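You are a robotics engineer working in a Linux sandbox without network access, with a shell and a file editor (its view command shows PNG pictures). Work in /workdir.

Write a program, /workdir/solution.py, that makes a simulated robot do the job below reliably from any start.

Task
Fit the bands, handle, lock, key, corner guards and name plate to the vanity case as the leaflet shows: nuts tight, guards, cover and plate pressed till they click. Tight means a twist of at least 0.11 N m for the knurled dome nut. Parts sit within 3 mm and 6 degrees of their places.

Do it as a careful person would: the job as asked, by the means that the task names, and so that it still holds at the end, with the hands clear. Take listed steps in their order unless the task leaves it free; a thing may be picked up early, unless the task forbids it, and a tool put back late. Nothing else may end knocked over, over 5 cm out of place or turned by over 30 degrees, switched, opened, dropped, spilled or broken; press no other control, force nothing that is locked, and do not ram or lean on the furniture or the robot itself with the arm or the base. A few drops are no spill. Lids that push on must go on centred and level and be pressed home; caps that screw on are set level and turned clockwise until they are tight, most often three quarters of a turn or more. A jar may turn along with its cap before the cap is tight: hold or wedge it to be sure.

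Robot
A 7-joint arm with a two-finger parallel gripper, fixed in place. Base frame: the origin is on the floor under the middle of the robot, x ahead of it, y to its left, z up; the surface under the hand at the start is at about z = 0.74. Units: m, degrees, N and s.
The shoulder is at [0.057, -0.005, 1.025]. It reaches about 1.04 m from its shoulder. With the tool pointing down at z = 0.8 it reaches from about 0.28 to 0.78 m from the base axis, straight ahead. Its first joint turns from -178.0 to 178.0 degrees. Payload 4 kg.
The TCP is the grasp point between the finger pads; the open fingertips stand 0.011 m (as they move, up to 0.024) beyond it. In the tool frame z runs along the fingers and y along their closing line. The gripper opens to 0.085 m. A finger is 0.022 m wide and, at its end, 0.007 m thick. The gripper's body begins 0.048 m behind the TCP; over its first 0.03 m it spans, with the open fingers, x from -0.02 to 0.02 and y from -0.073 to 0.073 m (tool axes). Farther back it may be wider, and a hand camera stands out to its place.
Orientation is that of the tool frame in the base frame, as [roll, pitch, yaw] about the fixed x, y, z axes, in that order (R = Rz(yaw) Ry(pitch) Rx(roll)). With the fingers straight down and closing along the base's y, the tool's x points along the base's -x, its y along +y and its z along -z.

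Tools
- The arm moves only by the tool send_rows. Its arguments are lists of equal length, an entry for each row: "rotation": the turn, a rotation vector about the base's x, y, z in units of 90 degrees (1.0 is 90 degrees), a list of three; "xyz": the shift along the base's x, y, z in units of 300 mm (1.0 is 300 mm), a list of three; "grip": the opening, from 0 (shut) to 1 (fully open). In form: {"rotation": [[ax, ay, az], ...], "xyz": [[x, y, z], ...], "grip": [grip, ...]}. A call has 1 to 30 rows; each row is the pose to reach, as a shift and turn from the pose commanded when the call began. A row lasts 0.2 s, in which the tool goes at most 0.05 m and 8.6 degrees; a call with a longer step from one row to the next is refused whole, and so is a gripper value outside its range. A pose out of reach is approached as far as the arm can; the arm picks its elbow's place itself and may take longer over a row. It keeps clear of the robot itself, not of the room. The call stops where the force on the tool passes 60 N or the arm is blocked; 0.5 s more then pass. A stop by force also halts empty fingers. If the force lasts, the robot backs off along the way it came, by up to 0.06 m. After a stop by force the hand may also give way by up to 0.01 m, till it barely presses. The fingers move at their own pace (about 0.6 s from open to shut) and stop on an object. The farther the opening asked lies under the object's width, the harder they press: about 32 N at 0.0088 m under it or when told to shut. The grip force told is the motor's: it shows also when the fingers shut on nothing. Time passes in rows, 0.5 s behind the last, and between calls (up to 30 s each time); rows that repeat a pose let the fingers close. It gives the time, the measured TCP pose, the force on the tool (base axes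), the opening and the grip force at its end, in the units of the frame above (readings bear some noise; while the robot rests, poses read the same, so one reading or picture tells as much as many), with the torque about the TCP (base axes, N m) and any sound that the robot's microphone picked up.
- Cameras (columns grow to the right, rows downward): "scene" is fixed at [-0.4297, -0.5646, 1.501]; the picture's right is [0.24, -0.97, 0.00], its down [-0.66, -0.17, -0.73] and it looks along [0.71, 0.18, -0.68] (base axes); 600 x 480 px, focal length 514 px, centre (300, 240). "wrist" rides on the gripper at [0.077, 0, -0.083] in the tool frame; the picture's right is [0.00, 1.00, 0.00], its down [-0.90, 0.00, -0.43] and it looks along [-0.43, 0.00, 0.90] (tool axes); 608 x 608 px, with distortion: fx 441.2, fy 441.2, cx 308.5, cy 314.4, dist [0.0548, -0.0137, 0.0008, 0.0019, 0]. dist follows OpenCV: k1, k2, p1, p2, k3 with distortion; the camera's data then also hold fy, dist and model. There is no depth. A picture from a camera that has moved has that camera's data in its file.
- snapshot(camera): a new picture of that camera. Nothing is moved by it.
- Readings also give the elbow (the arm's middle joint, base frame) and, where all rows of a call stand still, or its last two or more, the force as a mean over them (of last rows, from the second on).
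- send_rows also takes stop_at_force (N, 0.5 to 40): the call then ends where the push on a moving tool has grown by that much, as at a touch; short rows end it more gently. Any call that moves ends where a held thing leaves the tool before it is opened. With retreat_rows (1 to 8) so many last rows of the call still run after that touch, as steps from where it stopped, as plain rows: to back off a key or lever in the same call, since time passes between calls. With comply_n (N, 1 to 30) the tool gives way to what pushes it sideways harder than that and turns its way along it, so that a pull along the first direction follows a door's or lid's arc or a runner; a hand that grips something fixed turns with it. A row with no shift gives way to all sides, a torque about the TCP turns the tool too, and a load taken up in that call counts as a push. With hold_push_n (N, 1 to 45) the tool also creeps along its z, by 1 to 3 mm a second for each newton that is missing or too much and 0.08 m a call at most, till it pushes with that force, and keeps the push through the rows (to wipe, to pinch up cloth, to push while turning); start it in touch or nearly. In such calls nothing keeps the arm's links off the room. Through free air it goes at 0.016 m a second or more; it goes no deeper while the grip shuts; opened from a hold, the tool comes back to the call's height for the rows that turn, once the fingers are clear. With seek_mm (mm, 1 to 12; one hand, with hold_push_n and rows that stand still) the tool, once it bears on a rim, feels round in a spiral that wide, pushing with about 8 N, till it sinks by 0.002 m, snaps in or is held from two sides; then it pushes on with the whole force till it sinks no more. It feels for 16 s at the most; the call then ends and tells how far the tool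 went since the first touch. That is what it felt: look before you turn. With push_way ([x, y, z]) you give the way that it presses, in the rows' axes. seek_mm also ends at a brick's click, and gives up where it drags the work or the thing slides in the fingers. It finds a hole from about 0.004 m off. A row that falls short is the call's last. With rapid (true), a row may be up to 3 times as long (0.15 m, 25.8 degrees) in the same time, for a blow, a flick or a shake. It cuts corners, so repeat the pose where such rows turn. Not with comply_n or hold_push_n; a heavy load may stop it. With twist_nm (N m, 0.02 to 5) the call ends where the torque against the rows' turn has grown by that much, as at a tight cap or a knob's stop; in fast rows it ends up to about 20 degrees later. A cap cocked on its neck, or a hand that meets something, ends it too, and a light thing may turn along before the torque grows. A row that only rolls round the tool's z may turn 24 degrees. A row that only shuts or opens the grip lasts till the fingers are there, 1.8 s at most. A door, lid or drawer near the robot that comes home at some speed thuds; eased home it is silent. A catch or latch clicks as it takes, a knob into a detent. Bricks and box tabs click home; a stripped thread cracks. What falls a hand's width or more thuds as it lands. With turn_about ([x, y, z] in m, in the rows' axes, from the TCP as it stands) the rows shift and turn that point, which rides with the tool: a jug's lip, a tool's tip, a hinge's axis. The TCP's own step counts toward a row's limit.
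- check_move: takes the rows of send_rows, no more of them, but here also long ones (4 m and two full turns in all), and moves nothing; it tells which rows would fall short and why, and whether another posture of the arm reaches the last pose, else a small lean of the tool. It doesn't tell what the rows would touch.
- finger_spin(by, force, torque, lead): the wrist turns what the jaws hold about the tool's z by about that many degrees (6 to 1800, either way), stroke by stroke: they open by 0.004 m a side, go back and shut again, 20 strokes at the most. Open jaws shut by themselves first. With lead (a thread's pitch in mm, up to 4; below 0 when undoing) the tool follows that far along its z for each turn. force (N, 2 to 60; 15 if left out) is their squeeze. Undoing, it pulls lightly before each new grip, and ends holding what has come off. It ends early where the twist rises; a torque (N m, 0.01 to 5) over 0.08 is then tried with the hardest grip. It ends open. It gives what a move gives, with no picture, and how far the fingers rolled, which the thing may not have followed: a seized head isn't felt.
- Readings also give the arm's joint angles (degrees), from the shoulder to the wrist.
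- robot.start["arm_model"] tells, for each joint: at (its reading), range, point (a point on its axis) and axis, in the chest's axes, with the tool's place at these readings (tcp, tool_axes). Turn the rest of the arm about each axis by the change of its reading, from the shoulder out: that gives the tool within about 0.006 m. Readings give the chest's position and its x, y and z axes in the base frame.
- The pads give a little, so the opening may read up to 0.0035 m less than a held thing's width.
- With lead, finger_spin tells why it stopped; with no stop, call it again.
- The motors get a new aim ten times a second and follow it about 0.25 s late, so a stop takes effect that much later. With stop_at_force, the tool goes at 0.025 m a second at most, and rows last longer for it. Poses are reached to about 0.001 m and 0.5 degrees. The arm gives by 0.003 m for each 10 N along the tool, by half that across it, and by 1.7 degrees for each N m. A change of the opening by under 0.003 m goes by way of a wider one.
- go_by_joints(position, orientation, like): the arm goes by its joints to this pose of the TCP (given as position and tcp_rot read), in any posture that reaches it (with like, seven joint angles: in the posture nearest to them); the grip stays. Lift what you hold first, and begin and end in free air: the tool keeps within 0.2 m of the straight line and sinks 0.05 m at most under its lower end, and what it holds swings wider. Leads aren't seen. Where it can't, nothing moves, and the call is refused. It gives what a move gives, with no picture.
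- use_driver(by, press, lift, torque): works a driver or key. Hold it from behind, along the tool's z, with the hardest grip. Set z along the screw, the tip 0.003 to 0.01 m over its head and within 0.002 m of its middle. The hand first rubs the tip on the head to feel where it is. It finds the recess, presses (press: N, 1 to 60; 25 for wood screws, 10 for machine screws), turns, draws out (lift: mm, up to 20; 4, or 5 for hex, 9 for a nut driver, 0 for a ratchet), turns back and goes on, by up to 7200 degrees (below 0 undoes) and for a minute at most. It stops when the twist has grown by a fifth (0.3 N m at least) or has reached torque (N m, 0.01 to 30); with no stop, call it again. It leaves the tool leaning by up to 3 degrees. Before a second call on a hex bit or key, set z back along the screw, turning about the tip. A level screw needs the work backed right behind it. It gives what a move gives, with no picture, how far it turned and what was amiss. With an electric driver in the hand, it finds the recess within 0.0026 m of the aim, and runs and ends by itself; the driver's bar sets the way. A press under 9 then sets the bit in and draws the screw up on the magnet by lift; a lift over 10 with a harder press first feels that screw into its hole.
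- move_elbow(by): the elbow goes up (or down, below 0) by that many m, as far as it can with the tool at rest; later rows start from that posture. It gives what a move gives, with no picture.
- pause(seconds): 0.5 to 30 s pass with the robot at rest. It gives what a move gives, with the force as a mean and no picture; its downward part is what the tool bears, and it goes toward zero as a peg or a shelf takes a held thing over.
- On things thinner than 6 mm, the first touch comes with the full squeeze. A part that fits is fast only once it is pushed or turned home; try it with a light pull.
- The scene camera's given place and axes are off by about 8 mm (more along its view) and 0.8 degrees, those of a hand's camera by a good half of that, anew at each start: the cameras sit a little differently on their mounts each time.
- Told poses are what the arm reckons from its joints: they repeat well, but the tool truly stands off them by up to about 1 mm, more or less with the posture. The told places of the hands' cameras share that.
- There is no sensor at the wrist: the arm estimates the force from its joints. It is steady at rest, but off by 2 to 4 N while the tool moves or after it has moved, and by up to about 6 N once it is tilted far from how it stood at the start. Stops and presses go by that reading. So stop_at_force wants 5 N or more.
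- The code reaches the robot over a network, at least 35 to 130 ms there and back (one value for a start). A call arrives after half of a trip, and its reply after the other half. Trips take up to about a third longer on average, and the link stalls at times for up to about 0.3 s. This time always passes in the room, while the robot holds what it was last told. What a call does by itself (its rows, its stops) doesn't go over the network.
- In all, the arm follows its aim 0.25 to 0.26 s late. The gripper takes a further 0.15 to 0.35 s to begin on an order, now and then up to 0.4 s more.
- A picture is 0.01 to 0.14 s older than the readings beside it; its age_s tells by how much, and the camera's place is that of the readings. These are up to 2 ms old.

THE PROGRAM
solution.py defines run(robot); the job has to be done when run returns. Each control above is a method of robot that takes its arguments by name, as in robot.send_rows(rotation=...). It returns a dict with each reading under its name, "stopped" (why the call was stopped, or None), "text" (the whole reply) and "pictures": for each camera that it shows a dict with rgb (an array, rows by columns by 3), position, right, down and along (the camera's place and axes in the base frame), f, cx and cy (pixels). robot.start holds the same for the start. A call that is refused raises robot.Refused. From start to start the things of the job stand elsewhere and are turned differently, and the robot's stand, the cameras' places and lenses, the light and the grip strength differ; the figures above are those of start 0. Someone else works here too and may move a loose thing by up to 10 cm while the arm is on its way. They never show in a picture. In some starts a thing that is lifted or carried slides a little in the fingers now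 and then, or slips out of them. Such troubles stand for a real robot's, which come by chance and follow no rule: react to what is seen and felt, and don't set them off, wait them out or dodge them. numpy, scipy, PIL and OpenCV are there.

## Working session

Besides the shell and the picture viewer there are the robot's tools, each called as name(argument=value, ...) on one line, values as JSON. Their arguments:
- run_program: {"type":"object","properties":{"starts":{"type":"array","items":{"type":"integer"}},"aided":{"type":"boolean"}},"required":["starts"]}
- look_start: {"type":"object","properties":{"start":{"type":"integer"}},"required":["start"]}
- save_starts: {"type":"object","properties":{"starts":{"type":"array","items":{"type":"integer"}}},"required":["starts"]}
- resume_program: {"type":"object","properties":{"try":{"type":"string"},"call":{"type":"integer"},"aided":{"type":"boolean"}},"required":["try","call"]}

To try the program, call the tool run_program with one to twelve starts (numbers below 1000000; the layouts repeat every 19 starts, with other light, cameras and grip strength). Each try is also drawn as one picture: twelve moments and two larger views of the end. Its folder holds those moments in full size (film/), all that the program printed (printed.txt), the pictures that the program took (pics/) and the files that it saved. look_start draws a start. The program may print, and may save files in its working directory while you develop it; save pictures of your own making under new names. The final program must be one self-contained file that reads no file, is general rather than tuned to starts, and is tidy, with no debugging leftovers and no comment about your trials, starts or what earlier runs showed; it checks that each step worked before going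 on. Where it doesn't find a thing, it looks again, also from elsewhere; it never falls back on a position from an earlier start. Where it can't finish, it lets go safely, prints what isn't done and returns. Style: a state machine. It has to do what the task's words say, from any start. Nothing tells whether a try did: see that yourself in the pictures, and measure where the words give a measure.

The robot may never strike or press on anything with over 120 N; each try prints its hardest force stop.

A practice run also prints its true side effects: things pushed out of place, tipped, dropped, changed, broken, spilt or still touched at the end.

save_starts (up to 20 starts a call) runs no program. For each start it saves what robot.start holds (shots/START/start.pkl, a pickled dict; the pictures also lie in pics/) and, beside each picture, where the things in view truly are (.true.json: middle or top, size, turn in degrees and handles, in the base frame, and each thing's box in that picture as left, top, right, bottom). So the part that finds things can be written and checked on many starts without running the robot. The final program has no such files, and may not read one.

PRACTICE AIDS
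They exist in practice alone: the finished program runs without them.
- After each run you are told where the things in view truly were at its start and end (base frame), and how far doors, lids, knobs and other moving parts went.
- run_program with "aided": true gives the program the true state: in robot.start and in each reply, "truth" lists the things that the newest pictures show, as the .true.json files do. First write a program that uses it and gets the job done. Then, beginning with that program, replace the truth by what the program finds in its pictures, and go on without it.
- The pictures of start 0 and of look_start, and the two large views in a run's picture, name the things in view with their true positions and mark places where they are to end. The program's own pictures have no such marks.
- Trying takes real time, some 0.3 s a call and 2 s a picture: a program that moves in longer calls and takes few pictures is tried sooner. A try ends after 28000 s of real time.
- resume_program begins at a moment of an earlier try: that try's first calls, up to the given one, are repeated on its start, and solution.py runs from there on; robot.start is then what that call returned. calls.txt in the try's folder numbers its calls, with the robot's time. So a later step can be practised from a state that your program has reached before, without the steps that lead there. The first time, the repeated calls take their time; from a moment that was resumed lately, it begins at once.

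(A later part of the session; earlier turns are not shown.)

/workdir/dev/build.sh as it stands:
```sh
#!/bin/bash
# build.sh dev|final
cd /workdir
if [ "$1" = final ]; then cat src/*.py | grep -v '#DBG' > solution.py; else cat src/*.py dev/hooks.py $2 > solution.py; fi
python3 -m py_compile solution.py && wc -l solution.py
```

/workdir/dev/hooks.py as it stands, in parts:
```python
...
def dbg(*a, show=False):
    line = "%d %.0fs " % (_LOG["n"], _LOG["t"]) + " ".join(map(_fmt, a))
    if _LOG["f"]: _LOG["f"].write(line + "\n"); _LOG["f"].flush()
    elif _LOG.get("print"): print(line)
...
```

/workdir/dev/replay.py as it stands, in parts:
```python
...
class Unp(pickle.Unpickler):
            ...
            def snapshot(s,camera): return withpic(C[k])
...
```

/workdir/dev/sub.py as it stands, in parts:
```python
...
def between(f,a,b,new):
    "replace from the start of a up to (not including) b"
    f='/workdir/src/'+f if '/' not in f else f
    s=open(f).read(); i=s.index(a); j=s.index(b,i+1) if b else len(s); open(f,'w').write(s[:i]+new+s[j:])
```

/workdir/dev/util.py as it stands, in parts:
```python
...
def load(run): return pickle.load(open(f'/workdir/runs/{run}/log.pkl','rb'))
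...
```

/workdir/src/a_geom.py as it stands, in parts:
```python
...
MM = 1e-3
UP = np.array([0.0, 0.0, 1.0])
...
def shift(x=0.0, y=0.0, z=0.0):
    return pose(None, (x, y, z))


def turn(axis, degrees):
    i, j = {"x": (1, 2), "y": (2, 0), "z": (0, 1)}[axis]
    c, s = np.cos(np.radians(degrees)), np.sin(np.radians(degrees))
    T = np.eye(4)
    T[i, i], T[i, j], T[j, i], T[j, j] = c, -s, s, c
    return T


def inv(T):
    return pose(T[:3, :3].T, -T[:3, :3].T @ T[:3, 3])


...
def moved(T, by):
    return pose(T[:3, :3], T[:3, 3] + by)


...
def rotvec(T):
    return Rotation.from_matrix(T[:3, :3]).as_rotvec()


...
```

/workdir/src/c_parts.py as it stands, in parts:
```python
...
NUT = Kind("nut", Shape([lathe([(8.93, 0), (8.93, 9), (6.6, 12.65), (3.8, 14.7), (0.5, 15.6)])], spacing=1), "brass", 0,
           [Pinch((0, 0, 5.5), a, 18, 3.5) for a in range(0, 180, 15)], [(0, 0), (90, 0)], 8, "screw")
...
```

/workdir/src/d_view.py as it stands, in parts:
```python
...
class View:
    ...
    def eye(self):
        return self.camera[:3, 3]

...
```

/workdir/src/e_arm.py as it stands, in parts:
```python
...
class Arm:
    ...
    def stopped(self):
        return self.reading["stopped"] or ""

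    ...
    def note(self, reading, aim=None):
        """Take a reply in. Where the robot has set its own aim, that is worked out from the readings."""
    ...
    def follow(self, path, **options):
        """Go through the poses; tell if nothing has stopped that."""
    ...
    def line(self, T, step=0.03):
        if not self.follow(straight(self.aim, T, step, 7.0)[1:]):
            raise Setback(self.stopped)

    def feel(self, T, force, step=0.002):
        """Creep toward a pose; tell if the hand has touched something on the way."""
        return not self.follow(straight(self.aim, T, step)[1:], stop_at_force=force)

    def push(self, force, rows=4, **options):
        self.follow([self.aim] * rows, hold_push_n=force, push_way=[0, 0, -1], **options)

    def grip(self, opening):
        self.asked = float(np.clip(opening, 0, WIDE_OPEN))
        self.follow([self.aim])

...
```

```bash
cd /workdir; grep -v "send_rows 1 " runs/011_start6/log.txt | cut -c1-210
```

```text
1 439s    . send_rows 7  w18.0 F [-0.2 -0.3 -0.4] Mz 0.030 z880.6 q -60,21,-29,118,15,44,50 
2 441s    . send_rows 7 {'stop_at_force': 6} w18.0 F [ 0.2  1.8 -0.4] Mz 0.240 z873.7 q -60,22,-28,118,16,42,50 in row 7: the force on the tool changed by as much as was aske
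3 441s NUT touch [-70.1 -27.4 48.8 y119.9 t179.9] ((-31.000 0 (0.846 0.861)))
5 450s    . send_rows 24  w23.1 F [ 0.2  2.7 -1.2] Mz -0.120 z873.2 q -60,22,-28,118,16,42,49 
6 450s NUT 0 [-69.4 -28.8 48.2 y120.0 t179.7] ((-164.000 0 (0.845 0.861)))
8 460s    . send_rows 24  w23.6 F [ 0.3  1.5 -0.1] Mz -0.040 z872.5 q -60,22,-29,118,17,42,49 
9 460s NUT 1 [-69.9 -28.2 47.6 y120.4 t179.8] ((19.000 0 (0.845 0.860)))
11 470s    . send_rows 24  w23.1 F [1.8 2.5 1.3] Mz -0.050 z871.7 q -60,23,-29,118,17,42,49 
12 470s NUT 2 [-70.3 -28.0 46.8 y120.1 t179.9] ((-135.000 0 (0.845 0.860)))
14 479s    . send_rows 24  w23.1 F [1.4 0.1 0. ] Mz 0.010 z871.7 q -60,23,-29,118,17,42,49 
15 479s NUT 3 [-69.5 -27.7 46.8 y120.1 t179.9] ((47.000 0 (0.844 0.860)))
17 489s    . send_rows 24  w23.6 F [ 0.6  2.1 -1.3] Mz -0.040 z871.0 q -61,23,-29,119,17,42,49 
18 489s NUT 4 [-70.5 -28.5 46.1 y119.9 t179.8] ((-129.000 0 (0.844 0.859)))
20 499s    . send_rows 24  w23.1 F [1.4 0.4 0.9] Mz 0.130 z870.6 q -60,23,-29,118,17,42,49 
21 499s NUT 5 [-69.5 -27.9 45.7 y120.0 t179.9] ((77.000 0 (0.843 0.859)))
23 509s    . send_rows 24  w23.1 F [ 2.6  0.2 -0.4] Mz -0.020 z870.4 q -60,23,-29,119,17,41,49 
24 509s NUT 6 [-70.1 -27.9 45.5 y120.2 t179.7] ((-103.000 0 (0.843 0.859)))
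26 519s    . send_rows 24  w23.6 F [0.3 1.  0.2] Mz -0.010 z870.3 q -60,23,-29,118,17,42,49 
27 519s NUT 7 [-69.6 -27.7 45.4 y120.2 t179.9] ((81.000 0 (0.843 0.858)))
29 529s    . send_rows 24  w23.1 F [-1.1  1.5  1. ] Mz -0.130 z869.4 q -60,23,-29,118,17,42,49 
30 529s NUT 8 [-70.5 -28.3 44.5 y120.3 t179.7] ((-74.000 0 (0.842 0.858)))
32 538s    . send_rows 24  w23.1 F [ 0.   0.3 -0.3] Mz -0.010 z869.3 q -60,23,-30,119,18,42,48 
33 538s NUT 9 [-70.3 -27.4 44.4 y120.1 t179.8] ((107.000 0 (0.842 0.857)))
35 547s    . send_rows 24  w23.1 F [-0.6  1.  -0.7] Mz 0.040 z868.8 q -60,23,-29,119,18,42,48 
36 547s NUT 10 [-70.3 -27.5 43.9 y120.2 t179.8] ((-45.000 0 (0.842 0.857)))
38 557s    . send_rows 24  w23.1 F [ 1.5 -0.3  0.4] Mz 0.080 z868.6 q -60,23,-29,119,18,42,48 
39 557s NUT 11 [-69.7 -27.7 43.7 y120.3 t179.8] ((135.000 0 (0.841 0.857)))
41 567s    . send_rows 24  w22.4 F [-1.   1.5 -0.3] Mz -0.070 z868.4 q -60,23,-29,119,17,42,49 
42 567s NUT 12 [-70.0 -27.7 43.5 y120.3 t179.9] ((-8.000 0 (0.841 0.856)))
43 574s    . finger_spin 0 {'by': 60, 'torque': 0.16, 'lead': 0.8} w28.1 F [0.8 0.7 0.4] Mz -0.100 z867.9 q -40,20,-2,119,1,40,5  fingers rolled=60.0 strokes=1
44 574s NUT 0 [-70.6 -28.3 43.0 y59.6 t179.7] ((-38.000 0 (0.841 0.856)))
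44 574s TEXT ; fingers rolled: 60.0; strokes: 1 
45 577s    . send_rows 9  w22.8 F [ 0.4 -0.1 -1.1] Mz -0.010 z868.5 q -51,21,-17,119,10,40,56 
46 584s    . finger_spin 0 {'by': 60, 'torque': 0.16, 'lead': 0.8} w28.1 F [-0.1 -0.3 -0.9] Mz -0.020 z868.1 q -35,20,2,120,-1,39,8  fingers rolled=60.0 strokes=1
47 584s NUT 1 [-70.3 -27.8 43.2 y60.2 t179.9] ((-39.000 0 (0.841 0.856)))
47 584s TEXT ; fingers rolled: 60.0; strokes: 1 
48 586s    . send_rows 9  w22.8 F [1.5 1.  1.1] Mz -0.010 z867.7 q -47,21,-12,119,7,39,60 
49 594s    . finger_spin 0 {'by': 60, 'torque': 0.16, 'lead': 0.8} w28.1 F [-0.5 -0.2 -0.6] Mz -0.050 z867.6 q -32,20,6,120,-3,39,11  fingers rolled=60.0 strokes=1
50 594s NUT 2 [-70.7 -28.0 42.7 y60.2 t179.9] ((-39.000 0 (0.841 0.856)))
50 594s TEXT ; fingers rolled: 60.0; strokes: 1 
51 596s    . send_rows 9  w22.8 F [0.9 0.9 1.5] Mz -0.030 z868.9 q -44,20,-8,119,4,40,62 
52 603s    . finger_spin 0 {'by': 60, 'torque': 0.16, 'lead': 0.8} w28.1 F [ 0.6 -0.8  0. ] Mz 0.020 z868.5 q -32,20,7,120,-3,40,11  fingers rolled=60.0 strokes=1
53 603s NUT 3 [-70.7 -27.9 43.6 y59.7 t179.7] ((-40.000 0 (0.841 0.856)))
53 603s TEXT ; fingers rolled: 60.0; strokes: 1 
54 605s    . send_rows 9  w22.8 F [ 0.7  0.7 -0.5] Mz 0.030 z867.8 q -44,20,-7,120,4,39,62 
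55 606s    . send_rows 2  w22.8 F [0.4 2.4 0.3] Mz -0.070 z918.3 q -44,15,-8,115,3,49,64 
56 606s NUT end [-69.7 -28.0 93.4 y120.1 t179.5] ((-40.000 0 (0.841 0.856)))
```

```bash
cd /workdir && tail -22 runs/011_start6/calls.txt | head -8; cat > dev/x1.py <<'E'
def experiment(job):
    arm, case = job.arm, job.table.case.pose
    def nut(tag):
        r = arm.robot.snapshot(camera="wrist")
        t = [t for t in r["truth"] if "nut" in t["name"] and t["centre"][2] > 0.8]
        dbg("NUT", tag, inv(case) @ arm.pose, [(x["yaw"], x["tilt"], x["foot_top_z"]) for x in t], arm.reading["grip_force"])
    def rows(path, **o):
        r = arm.robot.send_rows(rotation=[(rotvec(T @ inv(arm.aim)) / (np.pi / 2)).tolist() for T, _ in path],
                xyz=[((T[:3, 3] - arm.aim[:3, 3]) / 0.3).tolist() for T, _ in path], grip=[w / 85 for _, w in path], **o)
        arm.asked = path[-1][1]; return arm.note(r, path[-1][0])
    def at(z, a): return case @ shift(-0.070, -0.028, z * MM) @ turn("z", 90 + a) @ turn("x", 180)
    arm.asked = 23
    for w, tw in ((16.5, 0.03), (16.5, 0.06), (16.5, 0.1), (16.5, 0.1), (16.5, 0.1), (16.5, 0.05), (15.5, 0.1), (14, 0.1), (14, 0.15), (12, 0.15), (12, 0.2), (9, 0.2), (9, 0.3), (0, 0.4), (0, 0.7)):
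        arm.line(at(43.2, 30)); A = arm.aim
        arm.grip(w)
        rows([(A @ turn("z", a), w) for a in (10, 20, 30, 40, 50, 60)], twist_nm=tw); nut((w, tw))
        arm.grip(23)
    for f in (40, 60):
        arm.asked = 23; arm.line(at(43.2, 30))
        arm.note(arm.robot.finger_spin(by=60, torque=0.16, lead=0.8, force=f)); nut(f)
        dbg("TEXT", arm.reading["text"].split("]]")[-1].replace("\n", "; "), arm.stopped)
E
python3 dev/resume.py 009_start6 274 dev/x1.py
```

```text
308 547.3 s send_rows
309 547.4 s snapshot
310 548.2 s send_rows
311 557.3 s send_rows
312 557.4 s snapshot
313 558.2 s send_rows
314 566.7 s send_rows
315 566.8 s snapshot
1744 solution.py
state (270, 'PLACE')
```

resume_program(try="011_start6", call=311, aided=true)

```text
start 6: the program ran to its end; ended at 683 s after 81 calls; force stops 0; side effects: none; picture: runs/012_start6/film.png
truly, at the start (base frame, m): red vanity case middle [0.36, -0.283, 0.794], turned -91.0 degrees; tan leather band middle [0.631, 0.012, 0.76], turned -135.0 degrees; tan leather band middle [0.589, -0.03, 0.76], turned -135.0 degrees; tan leather handle middle [0.524, -0.092, 0.782], turned -45.0 degrees; brass handle bridge middle [0.537, -0.48, 0.746], turned 150.0 degrees; brass handle bridge middle [0.791, -0.018, 0.746], turned 161.0 degrees; steel lock barrel middle [0.26, -0.474, 0.759], turned -99.0 degrees; small case key middle [0.105, -0.586, 0.767], turned -135.0 degrees; steel handle saddle middle [0.689, -0.123, 0.762], turned -135.0 degrees; steel handle saddle middle [0.728, -0.084, 0.762], turned -135.0 degrees; brass corner guard middle [0.475, -0.45, 0.749], turned 176.0 degrees; brass corner guard middle [0.05, -0.588, 0.758], turned 29.0 degrees; knurled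 dome nut middle [0.433, -0.62, 0.748], turned -32.0 degrees; knurled dome nut middle [0.122, -0.317, 0.748], turned -44.0 degrees; knurled dome nut middle [0.046, -0.719, 0.748], turned -128.0 degrees; knurled dome nut middle [0.373, -0.801, 0.748], turned 101.0 degrees
truly, at the end (base frame, m): red vanity case middle [0.36, -0.283, 0.794], turned -91.0 degrees; tan leather band middle [0.36, -0.214, 0.827], turned -91.0 degrees; tan leather band middle [0.358, -0.353, 0.827], turned -91.0 degrees; tan leather handle middle [0.361, -0.283, 0.856], turned -91.0 degrees; brass handle bridge middle [0.362, -0.213, 0.843], turned 88.0 degrees; brass handle bridge middle [0.359, -0.353, 0.843], turned 90.0 degrees; steel lock barrel middle [0.26, -0.474, 0.759], turned -99.0 degrees; small case key middle [0.105, -0.586, 0.767], turned -135.0 degrees; steel handle saddle middle [0.361, -0.214, 0.833], turned -91.0 degrees; steel handle saddle middle [0.359, -0.353, 0.833], turned 89.0 degrees; brass corner guard middle [0.475, -0.45, 0.749], turned 176.0 degrees; brass corner guard middle [0.05, -0.588, 0.758], turned 29.0 degrees; knurled dome nut middle [0.433, -0.62, 0.748], turned -32.0 degrees; knurled dome nut middle [0.333, -0.213, 0.849], turned -40.0 degrees; knurled dome nut middle [0.046, -0.719, 0.748], turned -128.0 degrees; knurled dome nut middle [0.373, -0.801, 0.748], turned 101.0 degrees
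```

```bash
cd /workdir; grep -E "twist_nm|NUT|TEXT|spin" runs/012_start6/log.txt | sed -E 's/ q [-0-9,]+//; s/F \[[^]]*\]//' | cut -c1-170
```

```text
3 562s    . send_rows 6 {'twist_nm': 0.03} w18.0  Mz 0.030 z867.5 
4 562s NUT (16.500 0.030) [-70.9 -28.7 42.6 y59.7 t179.3] ((82.000 0 (0.841 0.857))) 2.800
8 569s    . send_rows 6 {'twist_nm': 0.06} w17.7  Mz -0.040 z868.6 
9 569s NUT (16.500 0.060) [-70.6 -27.8 43.7 y59.7 t179.8] ((66.000 0 (0.841 0.857))) 2.000
13 575s    . send_rows 6 {'twist_nm': 0.1} w17.7  Mz -0.010 z868.5 
14 575s NUT (16.500 0.100) [-70.7 -27.8 43.6 y59.8 t179.8] ((46.000 0 (0.841 0.857))) 1.400
18 582s    . send_rows 6 {'twist_nm': 0.1} w17.7  Mz 0.010 z868.3 
19 582s NUT (16.500 0.100) [-70.8 -27.9 43.4 y59.7 t179.6] ((18.000 0 (0.841 0.856))) 1.900
23 589s    . send_rows 6 {'twist_nm': 0.1} w18.0  Mz -0.100 z868.5 in row 6: the torque grew by the amount asked; the commanded p
24 589s NUT (16.500 0.100) [-70.3 -27.3 43.6 y61.8 t179.5] ((4.000 0 (0.841 0.856))) 2.300
28 599s    . send_rows 6 {'twist_nm': 0.05} w17.7  Mz -0.080 z867.5 in row 4: the torque grew by the amount asked; the commanded p
29 599s NUT (16.500 0.050) [-70.1 -28.7 42.6 y100.5 t179.6] ((1.000 0 (0.841 0.856))) 1.600
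33 604s    . send_rows 6 {'twist_nm': 0.1} w17.7  Mz -0.020 z867.8 
34 604s NUT (15.500 0.100) [-70.7 -28.0 42.9 y59.6 t179.8] ((-9.000 0 (0.841 0.856))) 5.400
38 611s    . send_rows 6 {'twist_nm': 0.1} w17.7  Mz 0.060 z867.8 
39 611s NUT (14 0.100) [-70.5 -28.1 42.9 y59.7 t179.6] ((-18.000 0 (0.841 0.856))) 8.900
43 618s    . send_rows 6 {'twist_nm': 0.15} w17.7  Mz -0.130 z867.9 
44 618s NUT (14 0.150) [-71.0 -28.2 43.0 y59.9 t179.8] ((-20.000 0 (0.841 0.856))) 7.500
48 626s    . send_rows 6 {'twist_nm': 0.15} w18.0  Mz -0.080 z867.9 
49 626s NUT (12 0.150) [-70.5 -27.6 43.0 y60.0 t179.8] ((-26.000 0 (0.841 0.856))) 11.600
53 634s    . send_rows 6 {'twist_nm': 0.2} w18.0  Mz -0.090 z867.6 
54 634s NUT (12 0.200) [-70.6 -27.8 42.7 y59.8 t179.9] ((-27.000 0 (0.841 0.856))) 11.700
58 640s    . send_rows 6 {'twist_nm': 0.2} w18.0  Mz -0.090 z868.0 
59 640s NUT (9 0.200) [-70.7 -28.0 43.1 y59.8 t179.8] ((-35.000 0 (0.841 0.856))) 16.500
63 647s    . send_rows 6 {'twist_nm': 0.3} w18.0  Mz -0.110 z868.0 
64 647s NUT (9 0.300) [-70.4 -27.6 43.1 y59.8 t179.9] ((-37.000 0 (0.841 0.856))) 17.100
68 654s    . send_rows 6 {'twist_nm': 0.4} w17.7  Mz 0.150 z868.2 
69 654s NUT (0 0.400) [-70.7 -28.3 43.3 y60.0 t179.6] ((-39.000 0 (0.841 0.856))) 19.500
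73 661s    . send_rows 6 {'twist_nm': 0.7} w17.7  Mz 0.140 z868.2 
74 661s NUT (0 0.700) [-70.6 -27.6 43.3 y60.1 t179.9] ((-40.000 0 (0.841 0.856))) 19.600
77 673s    . finger_spin 0 {'by': 60, 'torque': 0.16, 'lead': 0.8, 'force': 40} w28.1  Mz 0.000 z868.2  fingers rolled=60.0 strokes=1
78 673s NUT 40 [-70.8 -28.4 43.3 y60.0 t179.8] ((-40.000 0 (0.841 0.856))) 0.100
78 673s TEXT ; fingers rolled: 60.0; strokes: 1 
80 683s    . finger_spin 0 {'by': 60, 'torque': 0.16, 'lead': 0.8, 'force': 60} w28.1  Mz -0.010 z868.0  fingers rolled=60.0 strokes=1
81 683s NUT 60 [-70.7 -27.8 43.1 y60.2 t179.9] ((-40.000 0 (0.841 0.856))) 0.000
81 683s TEXT ; fingers rolled: 60.0; strokes: 1 
```

```bash
cd /workdir && python3 - <<'E'
s=open('dev/x1.py').read(); s=s[:s.index('    for w, tw in')]
s+='''    arm.line(at(43.2, 30)); A = arm.aim
    for k in range(2):
        rows(([(A @ turn("z", a), 5) for a in (0, 20, 40, 60)] + [(A @ turn("z", a), 23) for a in (60, 40, 20, 0)]) * 2); nut(k)
    for w, s in ((0, 1), (0, -1), (13, 1)):
        arm.line(at(43.2, 0) @ shift(-3 * s * MM)); A = arm.aim
        arm.grip(w)
        for d in (2, 4, 6, 8):
            T = A @ shift(s * d * MM)
            r = arm.robot.send_rows(rotation=[[0, 0, 0]] * 2, xyz=[(A[:3, 0] * s * k * MM / 0.3).tolist() for k in (1, 2)], grip=[w / 85] * 2)
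            arm.reading = r; arm.aim = T
            dbg("SLIDE", w, d, inv(T) @ arm.pose, arm.force @ A[:3, :3], r["grip_force"])
        arm.grip(23); nut("x")
'''
open('dev/x1.py','w').write(s)
E
python3 dev/resume.py 009_start6 274 dev/x1.py
```

```text
1747 solution.py
state (270, 'PLACE')
```

resume_program(try="011_start6", call=311, aided=true)

```text
start 6: the program ran to its end; ended at 594 s after 29 calls; force stops 0; side effects: none; picture: runs/013_start6/film.png
truly, at the start (base frame, m): red vanity case middle [0.36, -0.283, 0.794], turned -91.0 degrees; tan leather band middle [0.631, 0.012, 0.76], turned -135.0 degrees; tan leather band middle [0.589, -0.03, 0.76], turned -135.0 degrees; tan leather handle middle [0.524, -0.092, 0.782], turned -45.0 degrees; brass handle bridge middle [0.537, -0.48, 0.746], turned 150.0 degrees; brass handle bridge middle [0.791, -0.018, 0.746], turned 161.0 degrees; steel lock barrel middle [0.26, -0.474, 0.759], turned -99.0 degrees; small case key middle [0.105, -0.586, 0.767], turned -135.0 degrees; steel handle saddle middle [0.689, -0.123, 0.762], turned -135.0 degrees; steel handle saddle middle [0.728, -0.084, 0.762], turned -135.0 degrees; brass corner guard middle [0.475, -0.45, 0.749], turned 176.0 degrees; brass corner guard middle [0.05, -0.588, 0.758], turned 29.0 degrees; knurled dome nut middle [0.433, -0.62, 0.748], turned -32.0 degrees; knurled dome nut middle [0.122, -0.317, 0.748], turned -44.0 degrees; knurled dome nut middle [0.046, -0.719, 0.748], turned -128.0 degrees; knurled dome nut middle [0.373, -0.801, 0.748], turned 101.0 degrees
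truly, at the end (base frame, m): red vanity case middle [0.359, -0.283, 0.794], turned -91.0 degrees; tan leather band middle [0.359, -0.213, 0.827], turned -91.0 degrees; tan leather band middle [0.358, -0.353, 0.827], turned -91.0 degrees; tan leather handle middle [0.36, -0.282, 0.856], turned -91.0 degrees; brass handle bridge middle [0.361, -0.212, 0.843], turned 88.0 degrees; brass handle bridge middle [0.359, -0.353, 0.843], turned 90.0 degrees; steel lock barrel middle [0.26, -0.474, 0.759], turned -99.0 degrees; small case key middle [0.105, -0.586, 0.767], turned -135.0 degrees; steel handle saddle middle [0.36, -0.213, 0.833], turned -91.0 degrees; steel handle saddle middle [0.358, -0.353, 0.833], turned 89.0 degrees; brass corner guard middle [0.475, -0.45, 0.749], turned 176.0 degrees; brass corner guard middle [0.05, -0.588, 0.758], turned 29.0 degrees; knurled dome nut middle [0.433, -0.62, 0.748], turned -32.0 degrees; knurled dome nut middle [0.332, -0.212, 0.849], turned -40.0 degrees; knurled dome nut middle [0.046, -0.719, 0.748], turned -128.0 degrees; knurled dome nut middle [0.373, -0.801, 0.748], turned 101.0 degrees
```

```bash
cd /workdir; grep -E "SLIDE|NUT|rows 16" runs/013_start6/log.txt | cut -c1-170
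```

```text
2 564s    . send_rows 16  w22.8 F [ 0.8 -0.1 -1. ] Mz -0.100 z867.7 q -60,23,-29,119,17,41,49 
3 564s NUT 0 [-70.4 -27.7 42.8 y119.5 t179.7] ((16.000 0 (0.841 0.856))) 0.000
4 570s    . send_rows 16  w23.1 F [-1.4  0.  -1.4] Mz -0.110 z866.8 q -61,23,-29,119,17,41,49 
5 570s NUT 1 [-69.9 -29.0 41.8 y119.6 t179.5] ((-40.000 0 (0.841 0.856))) 0.100
8 574s SLIDE 0 2 [-2.45 -0.69 0.05 | -0.1 -0.4 0.0] [-3.855 -3.146 -1.576] 20.300
9 575s SLIDE 0 4 [-4.35 -0.60 0.05 | -0.0 -0.7 0.0] [-6.736 -1.708 -1.651] 20.400
10 576s SLIDE 0 6 [-5.74 -0.40 0.15 | -0.0 -0.9 0.0] [-8.73  -1.281 -1.535] 19.500
11 577s SLIDE 0 8 [-3.84 -0.86 0.72 | 0.1 -0.7 0.0] [-6.861 -3.707 -1.354] 19.800
13 579s NUT x [-70.9 -26.7 42.6 y89.9 t179.2] ((-40.000 0 (0.841 0.856))) 0.100
16 582s SLIDE 0 2 [2.07 -2.40 0.10 | 0.2 0.2 -0.1] [ 3.631 -5.545  0.413] 19.700
17 583s SLIDE 0 4 [3.97 -2.50 0.10 | 0.2 0.4 -0.2] [ 7.139 -4.788  0.925] 19.700
18 584s SLIDE 0 6 [4.17 -2.08 0.39 | 0.1 0.5 -0.2] [ 7.361 -3.49  -0.774] 20.200
19 585s SLIDE 0 8 [4.27 -2.25 0.49 | 0.1 0.5 -0.3] [ 8.152 -3.4    2.028] 19.900
21 586s NUT x [-70.9 -25.1 43.6 y90.3 t178.9] ((-40.000 0 (0.841 0.856))) 0.100
24 589s SLIDE 13 2 [-1.74 -2.51 0.08 | 0.5 -0.4 -0.0] [-1.538 -7.264 -1.932] 11.800
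25 590s SLIDE 13 4 [-2.73 -2.42 0.57 | 0.5 -0.6 0.1] [-3.935 -7.026 -2.001] 11.600
26 591s SLIDE 13 6 [-3.43 -2.34 0.55 | 0.5 -0.7 -0.0] [-4.882 -4.417 -0.971] 11.900
27 592s SLIDE 13 8 [-3.53 -2.48 0.73 | 0.5 -0.7 -0.0] [-5.555 -3.413 -0.056] 11.500
29 594s NUT x [-70.9 -30.9 43.0 y89.9 t179.0] ((-40.000 0 (0.841 0.856))) 0.000
```

```bash
cd /workdir && python3 - <<'E'
import pickle,numpy as np
C=[c for c in pickle.load(open('runs/013_start6/calls.pkl','rb')) if not isinstance(c[2],str)]
for i,c in enumerate(C):
    if 'position' in c[2] and i>3: r=c[2]; print(i,(np.array(c[1]['xyz'][-1])*300).round(1),(np.array(r['position'])*1000).round(1),r['wrist_force'],r['wrist_torque'],r['grip_force'],r['gripper_width'],r['text'].split(']]')[-1].strip()[:80])
import glob
for d in sorted(glob.glob('runs/00[789]*')):
    C=pickle.load(open(d+'/calls.pkl','rb')); g=[c[2]['grip_force'] for c in C if not isinstance(c[2],str) and c[2].get('grip_force',0)>5]; print(d,np.percentile(g,[10,50,90,100]))
E
```

```text
4 [-0.4 -0.3 -0.2] [ 331.3 -213.1  866.8] [-1.4, 0.0, -1.4] [-0.07, -0.25, -0.11] 0.1 0.0231 
6 [-2.4  0.1  1. ] [ 329.4 -213.   868.1] [0.0, -0.9, 1.3] [0.1, 0.01, 0.03] 0.2 0.0231 
7 [0. 0. 0.] [ 328.8 -212.3  868.1] [-0.1, 2.4, 1.2] [-0.18, 0.02, 0.02] 20.1 0.0177 
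8 [ 2. -0. -0.] [ 328.9 -212.3  868.1] [-3.8, 3.2, 1.6] [-0.1, 0.07, 0.02] 20.3 0.0177 
9 [ 2. -0. -0.] [ 329.  -212.4  868.1] [-6.7, 1.8, 1.7] [0.08, 0.22, -0.02] 20.4 0.0177 
10 [ 2. -0. -0.] [ 329.6 -212.6  868. ] [-8.7, 1.4, 1.6] [0.04, 0.27, 0.0] 19.5 0.0177 
11 [ 2. -0. -0.] [ 333.5 -212.2  867.4] [-6.8, 3.8, 1.4] [-0.39, 0.04, 0.04] 19.8 0.0177 
12 [0. 0. 0.] [ 333.6 -212.2  867.5] [-0.5, 0.5, 0.8] [-0.26, -0.12, -0.06] 0.1 0.0228 
14 [ 1.7 -0.9  0.6] [ 338.9 -214.5  869. ] [0.1, 0.3, -0.6] [-0.22, 0.0, -0.03] 0.0 0.0228 
15 [0. 0. 0.] [ 339.1 -212.1  868.9] [0.5, 4.2, 0.0] [-0.13, 0.01, -0.01] 19.7 0.0177 
16 [-2.  0. -0.] [ 339.  -212.1  868.9] [3.7, 5.5, -0.4] [-0.3, -0.08, 0.03] 19.7 0.0177 
17 [-2.  0. -0.] [ 338.9 -212.   868.9] [7.2, 4.7, -0.9] [-0.07, -0.12, 0.05] 19.7 0.0177 
18 [-2.  0. -0.] [ 337.1 -212.4  868.6] [7.4, 3.4, 0.8] [-0.01, -0.16, 0.01] 20.2 0.0177 
19 [-2.  0. -0.] [ 335.2 -212.2  868.5] [8.2, 3.3, -2.0] [0.13, -0.13, 0.05] 19.9 0.0177 
20 [0. 0. 0.] [ 335.2 -212.2  868.5] [0.5, 0.5, -0.1] [0.03, 0.01, 0.03] 0.1 0.0228 
22 [-5.9 -0.8 -0.3] [ 324.8 -214.6  868.8] [-0.3, 0.8, -0.3] [-0.05, -0.06, -0.06] 0.0 0.0228 
23 [0. 0. 0.] [ 325.  -212.1  868.7] [0.5, 6.6, 0.8] [-0.19, 0.08, 0.09] 11.2 0.0177 
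24 [ 2. -0. -0.] [ 325.1 -212.1  868.7] [-1.4, 7.3, 1.9] [-0.33, 0.36, 0.06] 11.8 0.0177 
25 [ 2. -0. -0.] [ 326.1 -212.2  868.2] [-3.8, 7.1, 2.0] [-0.44, 0.34, 0.02] 11.6 0.0177 
26 [ 2. -0. -0.] [ 327.4 -212.3  868.2] [-4.8, 4.5, 1.0] [-0.26, 0.23, -0.01] 11.9 0.0177 
27 [ 2. -0. -0.] [ 329.3 -212.2  868. ] [-5.5, 3.5, 0.1] [-0.13, 0.18, 0.03] 11.5 0.0177 
28 [0. 0. 0.] [ 329.4 -212.1  868. ] [0.3, -0.3, -0.6] [-0.25, 0.07, -0.05] 0.0 0.0231 
runs/007_start0 [29.1  29.35 29.63 29.9 ]
runs/007_start6 [17.61 18.3  18.6  18.6 ]
runs/008_start0 [25.9  27.5  29.47 30.7 ]
runs/008_start6 [16.8 17.9 18.7 19.3]
runs/009_start0 [22.38 29.55 29.7  29.7 ]
runs/009_start6 [18.53 19.3  19.9  20.4 ]
```

```bash
cd /workdir && python3 - <<'E'
import pickle,numpy as np
C=[c for c in pickle.load(open('runs/013_start6/calls.pkl','rb')) if not isinstance(c[2],str)]
for i,c in enumerate(C):
    if c[0]=='snapshot': print(i,[(t['name'][-6:],t['centre'],t['yaw']) for t in c[2]['truth'] if t['centre'][2]>0.79 and ('nut' in t['name'] or 'case' in t['name'])])
print([t for t in c[2]['truth'] if 'nut' in t['name'] or 'case' in t['name']])
C=[c for c in pickle.load(open('runs/012_start6/calls.pkl','rb')) if not isinstance(c[2],str)]
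print('after roll',[(c[2]['grip_force'],c[2]['wrist_torque'][2]) for c in C if 'twist_nm' in c[1]])
x=np.array([c[2]['wrist_torque'][2] for c in C if 'wrist_torque' in c[2] and 'twist_nm' not in c[1]]); print(x.mean(),x.std())
E
```

```text
3 [('y case', [0.36, -0.283, 0.794], -91.0), ('me nut', [0.333, -0.213, 0.849], 16.0)]
5 [('y case', [0.36, -0.283, 0.794], -91.0), ('me nut', [0.333, -0.213, 0.849], -40.0)]
13 [('y case', [0.361, -0.283, 0.794], -91.0), ('me nut', [0.335, -0.212, 0.849], -40.0)]
21 [('y case', [0.359, -0.283, 0.794], -91.0), ('me nut', [0.332, -0.212, 0.849], -40.0)]
29 [('y case', [0.359, -0.283, 0.794], -91.0), ('me nut', [0.332, -0.212, 0.849], -40.0)]
[{'name': 'red vanity case', 'centre': [0.359, -0.283, 0.794], 'size': [0.3, 0.17, 0.108], 'yaw': -91.0, 'tilt': 0, 'foot_top_z': [0.74, 0.847]}, {'name': 'small case key', 'centre': [0.105, -0.586, 0.767], 'size': [0.022, 0.002, 0.036], 'yaw': -135.0, 'tilt': 2, 'foot_top_z': [0.749, 0.785]}, {'name': 'knurled dome nut', 'centre': [0.433, -0.62, 0.748], 'size': [0.018, 0.018, 0.016], 'yaw': -32.0, 'tilt': 0, 'foot_top_z': [0.74, 0.755]}, {'name': 'knurled dome nut', 'centre': [0.332, -0.212, 0.849], 'size': [0.018, 0.018, 0.016], 'yaw': -40.0, 'tilt': 0, 'foot_top_z': [0.841, 0.856]}, {'name': 'knurled dome nut', 'centre': [0.046, -0.719, 0.748], 'size': [0.018, 0.018, 0.016], 'yaw': -128.0, 'tilt': 0, 'foot_top_z': [0.74, 0.755]}, {'name': 'knurled dome nut', 'centre': [0.373, -0.801, 0.748], 'size': [0.018, 0.018, 0.016], 'yaw': 101.0, 'tilt': 0, 'foot_top_z': [0.74, 0.755]}]
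after roll [(2.8, 0.03), (2.0, -0.04), (1.4, -0.01), (1.9, 0.01), (2.3, -0.1), (1.6, -0.08), (5.4, -0.02), (8.9, 0.06), (7.5, -0.13), (11.6, -0.08), (11.7, -0.09), (16.5, -0.09), (17.1, -0.11), (19.5, 0.15), (19.6, 0.14)]
-0.025 0.06986415389883428
```

```bash
cd /workdir && python3 - <<'E'
s=open('dev/x1.py').read(); s=s[:s.index('    for w, s in')]
s+='''    for w, tws in ((23, (0.03, 0.06, 0.1)), (0, (0.06, 0.1, 0.14, 0.18))):
        for tw in tws:
            res = []
            for k in range(5):
                if w == 0: arm.grip(23)
                arm.follow([between(arm.aim, at(43.2, 30), k / 8) for k in range(1, 9)]); A = arm.aim
                if w == 0: arm.grip(w)
                ok = rows([(A @ turn("z", a), w) for a in (5, 10, 15, 20, 25, 30)], twist_nm=tw)
                res.append("-" if ok else arm.stopped[15:16])
            dbg("TW", w, tw, res)
    nut("ref")
    def trial(tag, A, w=0, pre=True, off=np.eye(4), angles=(10, 20, 30, 40, 50, 60), **o):
        arm.grip(23); arm.line(A); A = arm.aim
        if pre: arm.grip(w)
        rows([(A @ turn("z", a) @ off, w) for a in (0, *angles)], **o); nut(tag)
    trial("slow", at(43.2, 30), angles=np.arange(1, 12) * 0.7)
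    trial("fast", at(43.2, 30), angles=(23, 46, 60))
    trial("deep", at(41.7, 30))
    trial("closing", at(43.2, 30), pre=False, angles=np.arange(1, 11) * 6)
    trial("side", at(43.2, 30), off=shift(y=0.002), angles=np.arange(1, 8) * 8)
    trial("tilt", at(43.2, 30), off=shift(z=0.022) @ turn("x", 4) @ shift(z=-0.022), angles=np.arange(1, 8) * 8)
    trial("shallow", at(46, 30))
'''
open('dev/x1.py','w').write(s)
E
python3 dev/resume.py 009_start6 274 dev/x1.py
```

```text
1760 solution.py
state (270, 'PLACE')
```

resume_program(try="011_start6", call=311, aided=true)

```text
start 6: the program ran to its end; ended at 801 s after 150 calls; force stops 0; side effects: vc nut is still touched; picture: runs/014_start6/film.png
truly, at the start (base frame, m): red vanity case middle [0.36, -0.283, 0.794], turned -91.0 degrees; tan leather band middle [0.631, 0.012, 0.76], turned -135.0 degrees; tan leather band middle [0.589, -0.03, 0.76], turned -135.0 degrees; tan leather handle middle [0.524, -0.092, 0.782], turned -45.0 degrees; brass handle bridge middle [0.537, -0.48, 0.746], turned 150.0 degrees; brass handle bridge middle [0.791, -0.018, 0.746], turned 161.0 degrees; steel lock barrel middle [0.26, -0.474, 0.759], turned -99.0 degrees; small case key middle [0.105, -0.586, 0.767], turned -135.0 degrees; steel handle saddle middle [0.689, -0.123, 0.762], turned -135.0 degrees; steel handle saddle middle [0.728, -0.084, 0.762], turned -135.0 degrees; brass corner guard middle [0.475, -0.45, 0.749], turned 176.0 degrees; brass corner guard middle [0.05, -0.588, 0.758], turned 29.0 degrees; knurled dome nut middle [0.433, -0.62, 0.748], turned -32.0 degrees; knurled dome nut middle [0.122, -0.317, 0.748], turned -44.0 degrees; knurled dome nut middle [0.046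, -0.719, 0.748], turned -128.0 degrees; knurled dome nut middle [0.373, -0.801, 0.748], turned 101.0 degrees
truly, at the end (base frame, m): red vanity case middle [0.362, -0.288, 0.794], turned -91.0 degrees; tan leather band middle [0.362, -0.218, 0.827], turned -91.0 degrees; tan leather band middle [0.359, -0.357, 0.827], turned -91.0 degrees; tan leather handle middle [0.362, -0.287, 0.856], turned -91.0 degrees; brass handle bridge middle [0.364, -0.217, 0.843], turned 88.0 degrees; brass handle bridge middle [0.361, -0.357, 0.843], turned 90.0 degrees; steel lock barrel middle [0.26, -0.474, 0.759], turned -99.0 degrees; small case key middle [0.105, -0.586, 0.767], turned -135.0 degrees; steel handle saddle middle [0.363, -0.218, 0.833], turned -91.0 degrees; steel handle saddle middle [0.36, -0.357, 0.833], turned 89.0 degrees; brass corner guard middle [0.475, -0.45, 0.749], turned 176.0 degrees; brass corner guard middle [0.05, -0.588, 0.758], turned 29.0 degrees; knurled dome nut middle [0.433, -0.62, 0.748], turned -32.0 degrees; knurled dome nut middle [0.335, -0.217, 0.849], turned -45.0 degrees; knurled dome nut middle [0.046, -0.719, 0.748], turned -128.0 degrees; knurled dome nut middle [0.373, -0.801, 0.748], turned 101.0 degrees
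```

```bash
cd /workdir; grep -E "TW|NUT|heard|Error" runs/014_start6/log.txt | cut -c1-170
```

```text
3 564s NUT 0 [-70.4 -27.7 42.8 y119.5 t179.7] ((16.000 0 (0.841 0.856))) 0.000
5 570s NUT 1 [-69.5 -28.7 42.8 y119.7 t179.5] ((-39.000 0 (0.841 0.856))) 0.100
15 589s TW 23 0.030 (6 3 - 4 6)
25 608s TW 23 0.060 (4 - - 4 -)
35 628s TW 23 0.100 (- - - - -)
55 655s TW 0 0.060 (2 2 6 2 2)
75 687s TW 0 0.100 (2 2 6 - -)
95 718s TW 0 0.140 (3 5 - - 3)
115 753s TW 0 0.180 (6 6 - - -)
116 753s NUT ref [-70.7 -28.1 42.8 y90.0 t179.9] ((-42.000 0 (0.841 0.856))) 19.700
121 760s NUT slow [-70.4 -28.4 43.5 y112.4 t179.8] ((-43.000 0 (0.841 0.856))) 20.200
126 765s NUT fast [-70.4 -27.1 43.4 y60.0 t179.7] ((-43.000 0 (0.841 0.856))) 19.700
131 772s NUT deep [-70.4 -27.0 41.6 y60.0 t179.7] ((-45.000 0 (0.841 0.856))) 19.400
135 779s NUT closing [-70.2 -27.5 43.2 y60.1 t179.6] ((-45.000 0 (0.841 0.856))) 20.000
140 786s NUT side [-70.7 -27.6 42.7 y64.2 t179.8] ((-45.000 0 (0.841 0.856))) 19.400
145 793s NUT tilt [-69.5 -28.4 42.9 y63.9 t176.2] ((-45.000 0 (0.841 0.856))) 19.200
150 800s NUT shallow [-66.7 -26.2 45.9 y60.4 t179.8] ((-45.000 0 (0.841 0.856))) 20.000
```

```bash
cd /workdir && python3 - <<'E'
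import pickle,numpy as np
for run in ('012','014'):
  C=[c for c in pickle.load(open(f'runs/{run}_start6/calls.pkl','rb')) if not isinstance(c[2],str) and 'wrist_torque' in c[2]]
  out=[]
  for p,a,b in zip(C,C[1:],C[2:]):
    if a[0]=='send_rows' and len(a[1]['grip'])>2 and a[2]['grip_force']>1 and b[2]['grip_force']<1 and len(b[1].get('grip',[]))==1:
        out.append('%.0f%s:%.2f/%.2f'%(a[2]['grip_force'],'s' if a[2]['stopped'] else '',a[2]['wrist_torque'][2],b[2]['wrist_torque'][2]))
  print(' '.join(out))
  print([ (a[2]['wrist_torque'][2],b[2]['wrist_torque'][2]) for a,b in zip(C,C[1:]) if b[0]=='send_rows' and len(b[1]['grip'])==1 and a[2]['grip_force']<1<b[2]['grip_force']][:12])
E
```

```text
3:0.03/-0.01 2:-0.04/-0.03 1:-0.01/-0.01 2:0.01/0.00 2s:-0.10/-0.06 2s:-0.08/-0.06 5:-0.02/0.04 9:0.06/0.01 8:-0.13/-0.12 12:-0.08/-0.05 12:-0.09/-0.11 16:-0.09/-0.17 17:-0.11/-0.15 20:0.15/0.01 20:0.14/0.03
[(0.17, 0.09), (0.02, -0.05), (-0.09, -0.08), (-0.04, -0.02), (-0.11, -0.07), (0.03, -0.08), (0.06, 0.05), (0.05, 0.05), (-0.13, 0.0), (-0.1, -0.1), (-0.04, -0.03), (-0.03, -0.03)]
20s:-0.09/-0.11 19s:0.11/0.04 20s:-0.21/-0.13 20s:0.00/0.02 20s:0.07/0.04 20s:0.05/0.10 20s:-0.06/-0.05 20s:0.04/0.01 20:-0.02/-0.12 20:0.10/-0.01 19s:0.00/-0.02 20s:-0.10/-0.02 20:0.09/0.06 20:0.05/-0.08 20s:0.07/-0.07 20s:0.04/-0.05 20s:0.01/0.03 20:0.10/0.00 20:0.10/-0.11 20:0.05/-0.07 20:-0.11/-0.05 20:0.04/0.15 19:-0.02/-0.02 20:0.03/0.06 19:-0.03/-0.09 19:0.00/-0.04
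[(-0.04, 0.0), (-0.06, 0.03), (-0.06, -0.05), (-0.18, -0.02), (0.08, 0.09), (0.03, 0.04), (0.05, -0.01), (0.03, 0.09), (-0.03, 0.0), (-0.1, 0.02), (-0.15, -0.07), (-0.12, -0.16)]
```

```bash
cd /workdir && python3 - <<'E'
s=open('dev/x1.py').read(); s=s[:s.index('    for w, tws in')]
s+='''    def trial(w, w2, push):
        arm.grip(23); arm.line(moved(arm.aim, UP * (at(59, 30)[2, 3] - arm.aim[2, 3]))); arm.line(at(59, 30)); arm.grip(w); arm.line(at(59, 30))
        arm.feel(at(44, 30), 6); nut(("touch", w))
        arm.push(push); A = arm.aim
        rows([(A @ turn("z", a), w2) for a in (0, 0, 8, 16, 24, 32, 40, 48, 56)], hold_push_n=push); arm.note(arm.reading); nut((w, w2, push))
    trial(0, 0, 35)
    trial(10, 0, 35)
    trial(14, 0, 35)
    trial(16.5, 0, 20)
    trial(16.5, 0, 35)
'''
open('dev/x1.py','w').write(s)
E
python3 dev/resume.py 009_start6 274 dev/x1.py
```

```text
1748 solution.py
state (270, 'PLACE')
```

resume_program(try="011_start6", call=311, aided=true)

```text
start 6: the program ran to its end; ended at 634 s after 55 calls; force stops 0; side effects: vc bridge is still touched; vc nut is still touched; picture: runs/015_start6/film.png
truly, at the start (base frame, m): red vanity case middle [0.36, -0.283, 0.794], turned -91.0 degrees; tan leather band middle [0.631, 0.012, 0.76], turned -135.0 degrees; tan leather band middle [0.589, -0.03, 0.76], turned -135.0 degrees; tan leather handle middle [0.524, -0.092, 0.782], turned -45.0 degrees; brass handle bridge middle [0.537, -0.48, 0.746], turned 150.0 degrees; brass handle bridge middle [0.791, -0.018, 0.746], turned 161.0 degrees; steel lock barrel middle [0.26, -0.474, 0.759], turned -99.0 degrees; small case key middle [0.105, -0.586, 0.767], turned -135.0 degrees; steel handle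 saddle middle [0.689, -0.123, 0.762], turned -135.0 degrees; steel handle saddle middle [0.728, -0.084, 0.762], turned -135.0 degrees; brass corner guard middle [0.475, -0.45, 0.749], turned 176.0 degrees; brass corner guard middle [0.05, -0.588, 0.758], turned 29.0 degrees; knurled dome nut middle [0.433, -0.62, 0.748], turned -32.0 degrees; knurled dome nut middle [0.122, -0.317, 0.748], turned -44.0 degrees; knurled dome nut middle [0.046, -0.719, 0.748], turned -128.0 degrees; knurled dome nut middle [0.373, -0.801, 0.748], turned 101.0 degrees
truly, at the end (base frame, m): red vanity case middle [0.36, -0.283, 0.794], turned -91.0 degrees; tan leather band middle [0.36, -0.214, 0.827], turned -91.0 degrees; tan leather band middle [0.358, -0.353, 0.827], turned -91.0 degrees; tan leather handle middle [0.36, -0.282, 0.856], turned -91.0 degrees; brass handle bridge middle [0.362, -0.213, 0.843], turned 87.0 degrees; brass handle bridge middle [0.36, -0.353, 0.843], turned 90.0 degrees; steel lock barrel middle [0.26, -0.474, 0.759], turned -99.0 degrees; small case key middle [0.105, -0.586, 0.767], turned -135.0 degrees; steel handle saddle middle [0.361, -0.214, 0.833], turned -91.0 degrees; steel handle saddle middle [0.359, -0.353, 0.833], turned 89.0 degrees; brass corner guard middle [0.475, -0.45, 0.749], turned 176.0 degrees; brass corner guard middle [0.05, -0.588, 0.758], turned 29.0 degrees; knurled dome nut middle [0.433, -0.62, 0.748], turned -32.0 degrees; knurled dome nut middle [0.333, -0.213, 0.848], turned -101.0 degrees; knurled dome nut middle [0.046, -0.719, 0.748], turned -128.0 degrees; knurled dome nut middle [0.373, -0.801, 0.748], turned 101.0 degrees
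```

```bash
cd /workdir; grep -E "TW|NUT|heard|Error|hold_push" runs/015_start6/log.txt | sed -E 's/ q [-0-9,]+//' | cut -c1-170
```

```text
3 564s NUT 0 [-70.4 -27.7 42.8 y119.5 t179.7] ((16.000 0 (0.841 0.856))) 0.000
5 570s NUT 1 [-69.9 -29.0 41.8 y119.6 t179.5] ((-40.000 0 (0.841 0.856))) 0.100
12 576s NUT (touch 0) [-69.8 -28.1 55.0 y120.0 t179.8] ((-40.000 0 (0.841 0.856))) 15.300
13 578s    . send_rows 4 {'hold_push_n': 35, 'push_way': [0, 0, -1]} w0.0 F [-5.4  3.7 35. ] Mz 0.000 z879.7 
14 580s    . send_rows 9 {'hold_push_n': 35} w0.0 F [-7.9  4.6 32.5] Mz 0.160 z879.6 
15 580s NUT (0 0 35) [-69.5 -28.9 54.6 y64.2 t179.5] ((-40.000 0 (0.841 0.856))) 9.800
22 589s NUT (touch 10) [-69.8 -28.0 53.5 y120.0 t179.8] ((-40.000 0 (0.841 0.856))) 0.500
23 591s    . send_rows 4 {'hold_push_n': 35, 'push_way': [0, 0, -1]} w11.2 F [-5.5  3.6 34.1] Mz 0.120 z877.8 
24 593s    . send_rows 9 {'hold_push_n': 35} w0.0 F [-1.4  1.5  1.8] Mz -0.050 z879.6 in row 8: the held thing left the tool; the commanded pose is 
25 593s NUT (10 0 35) [-69.3 -28.1 54.7 y84.1 t179.6] ((-40.000 0 (0.841 0.856))) 15.000
32 601s NUT (touch 14) [-70.1 -27.8 50.3 y120.1 t179.7] ((-40.000 0 (0.841 0.856))) 1.900
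33 603s    . send_rows 4 {'hold_push_n': 35, 'push_way': [0, 0, -1]} w16.3 F [-4.7  6.  35.7] Mz 0.150 z874.2 
34 606s    . send_rows 9 {'hold_push_n': 35} w15.1 F [-3.3  6.6 33.5] Mz -0.010 z874.8 
35 606s NUT (14 0 35) [-69.9 -25.5 49.9 y64.3 t179.2] ((-41.000 0 (0.841 0.856))) 15.200
42 615s NUT (touch 16.500) [-70.0 -27.8 49.6 y119.9 t179.5] ((-41.000 0 (0.841 0.856))) 0.400
43 617s    . send_rows 4 {'hold_push_n': 20, 'push_way': [0, 0, -1]} w17.7 F [-3.3  1.2 21.9] Mz 0.030 z873.6 
44 620s    . send_rows 9 {'hold_push_n': 20} w14.8 F [ 0.5  2.4 20.7] Mz 0.070 z875.4 
45 620s NUT (16.500 0 20) [-69.3 -25.5 50.5 y64.1 t179.6] ((-41.000 0 (0.841 0.856))) 20.100
52 629s NUT (touch 16.500) [-69.9 -27.6 49.8 y119.9 t179.7] ((-41.000 0 (0.841 0.856))) 0.200
53 631s    . send_rows 4 {'hold_push_n': 35, 'push_way': [0, 0, -1]} w18.0 F [-2.4  3.2 16.5] Mz 0.000 z864.4 
54 634s    . send_rows 9 {'hold_push_n': 35} w17.2 F [-4.5  5.1 34. ] Mz 0.220 z864.1 
55 634s NUT (16.500 0 35) [-70.4 -26.7 39.2 y64.6 t179.4] ((-101.000 0 (0.841 0.856))) 20.100
```

```bash
cd /workdir
python3 - <<'E'
s=open('dev/x1.py').read(); s=s[:s.index('    def trial')]
s+='''    def trial(push, angles=(0, 0, 8, 16, 24, 32, 40, 48, 56)):
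        arm.line(at(43, 30)); arm.grip(0)
        arm.push(push); A = arm.aim
        rows([(A @ turn("z", a), 0) for a in angles], hold_push_n=push); arm.note(arm.reading); m = arm.reading["wrist_torque"][2]
        arm.line(moved(arm.aim, 0.002 * UP)); arm.grip(23); nut((push, m - arm.reading["wrist_torque"][2]))
    for p in (6, 12, 18, 24, 24, 32, 32, 40, 40): trial(p)
'''
open('dev/x1.py','w').write(s)
E
python3 dev/resume.py 009_start6 274 dev/x1.py
```

```text
1744 solution.py
state (270, 'PLACE')
```

resume_program(try="011_start6", call=311, aided=true)

```text
start 6: the program ran to its end; ended at 660 s after 68 calls; force stops 0; side effects: none; picture: runs/016_start6/film.png
truly, at the start (base frame, m): red vanity case middle [0.36, -0.283, 0.794], turned -91.0 degrees; tan leather band middle [0.631, 0.012, 0.76], turned -135.0 degrees; tan leather band middle [0.589, -0.03, 0.76], turned -135.0 degrees; tan leather handle middle [0.524, -0.092, 0.782], turned -45.0 degrees; brass handle bridge middle [0.537, -0.48, 0.746], turned 150.0 degrees; brass handle bridge middle [0.791, -0.018, 0.746], turned 161.0 degrees; steel lock barrel middle [0.26, -0.474, 0.759], turned -99.0 degrees; small case key middle [0.105, -0.586, 0.767], turned -135.0 degrees; steel handle saddle middle [0.689, -0.123, 0.762], turned -135.0 degrees; steel handle saddle middle [0.728, -0.084, 0.762], turned -135.0 degrees; brass corner guard middle [0.475, -0.45, 0.749], turned 176.0 degrees; brass corner guard middle [0.05, -0.588, 0.758], turned 29.0 degrees; knurled dome nut middle [0.433, -0.62, 0.748], turned -32.0 degrees; knurled dome nut middle [0.122, -0.317, 0.748], turned -44.0 degrees; knurled dome nut middle [0.046, -0.719, 0.748], turned -128.0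 degrees; knurled dome nut middle [0.373, -0.801, 0.748], turned 101.0 degrees
truly, at the end (base frame, m): red vanity case middle [0.36, -0.283, 0.794], turned -91.0 degrees; tan leather band middle [0.36, -0.214, 0.827], turned -91.0 degrees; tan leather band middle [0.358, -0.353, 0.827], turned -91.0 degrees; tan leather handle middle [0.36, -0.287, 0.856], turned -91.0 degrees; brass handle bridge middle [0.362, -0.213, 0.843], turned 88.0 degrees; brass handle bridge middle [0.359, -0.354, 0.843], turned 90.0 degrees; steel lock barrel middle [0.26, -0.474, 0.759], turned -99.0 degrees; small case key middle [0.105, -0.586, 0.767], turned -135.0 degrees; steel handle saddle middle [0.361, -0.214, 0.833], turned -91.0 degrees; steel handle saddle middle [0.359, -0.353, 0.833], turned 89.0 degrees; brass corner guard middle [0.475, -0.45, 0.749], turned 176.0 degrees; brass corner guard middle [0.05, -0.588, 0.758], turned 29.0 degrees; knurled dome nut middle [0.433, -0.62, 0.748], turned -32.0 degrees; knurled dome nut middle [0.333, -0.213, 0.848], turned 78.0 degrees; knurled dome nut middle [0.046, -0.719, 0.748], turned -128.0 degrees; knurled dome nut middle [0.373, -0.801, 0.748], turned 101.0 degrees
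```

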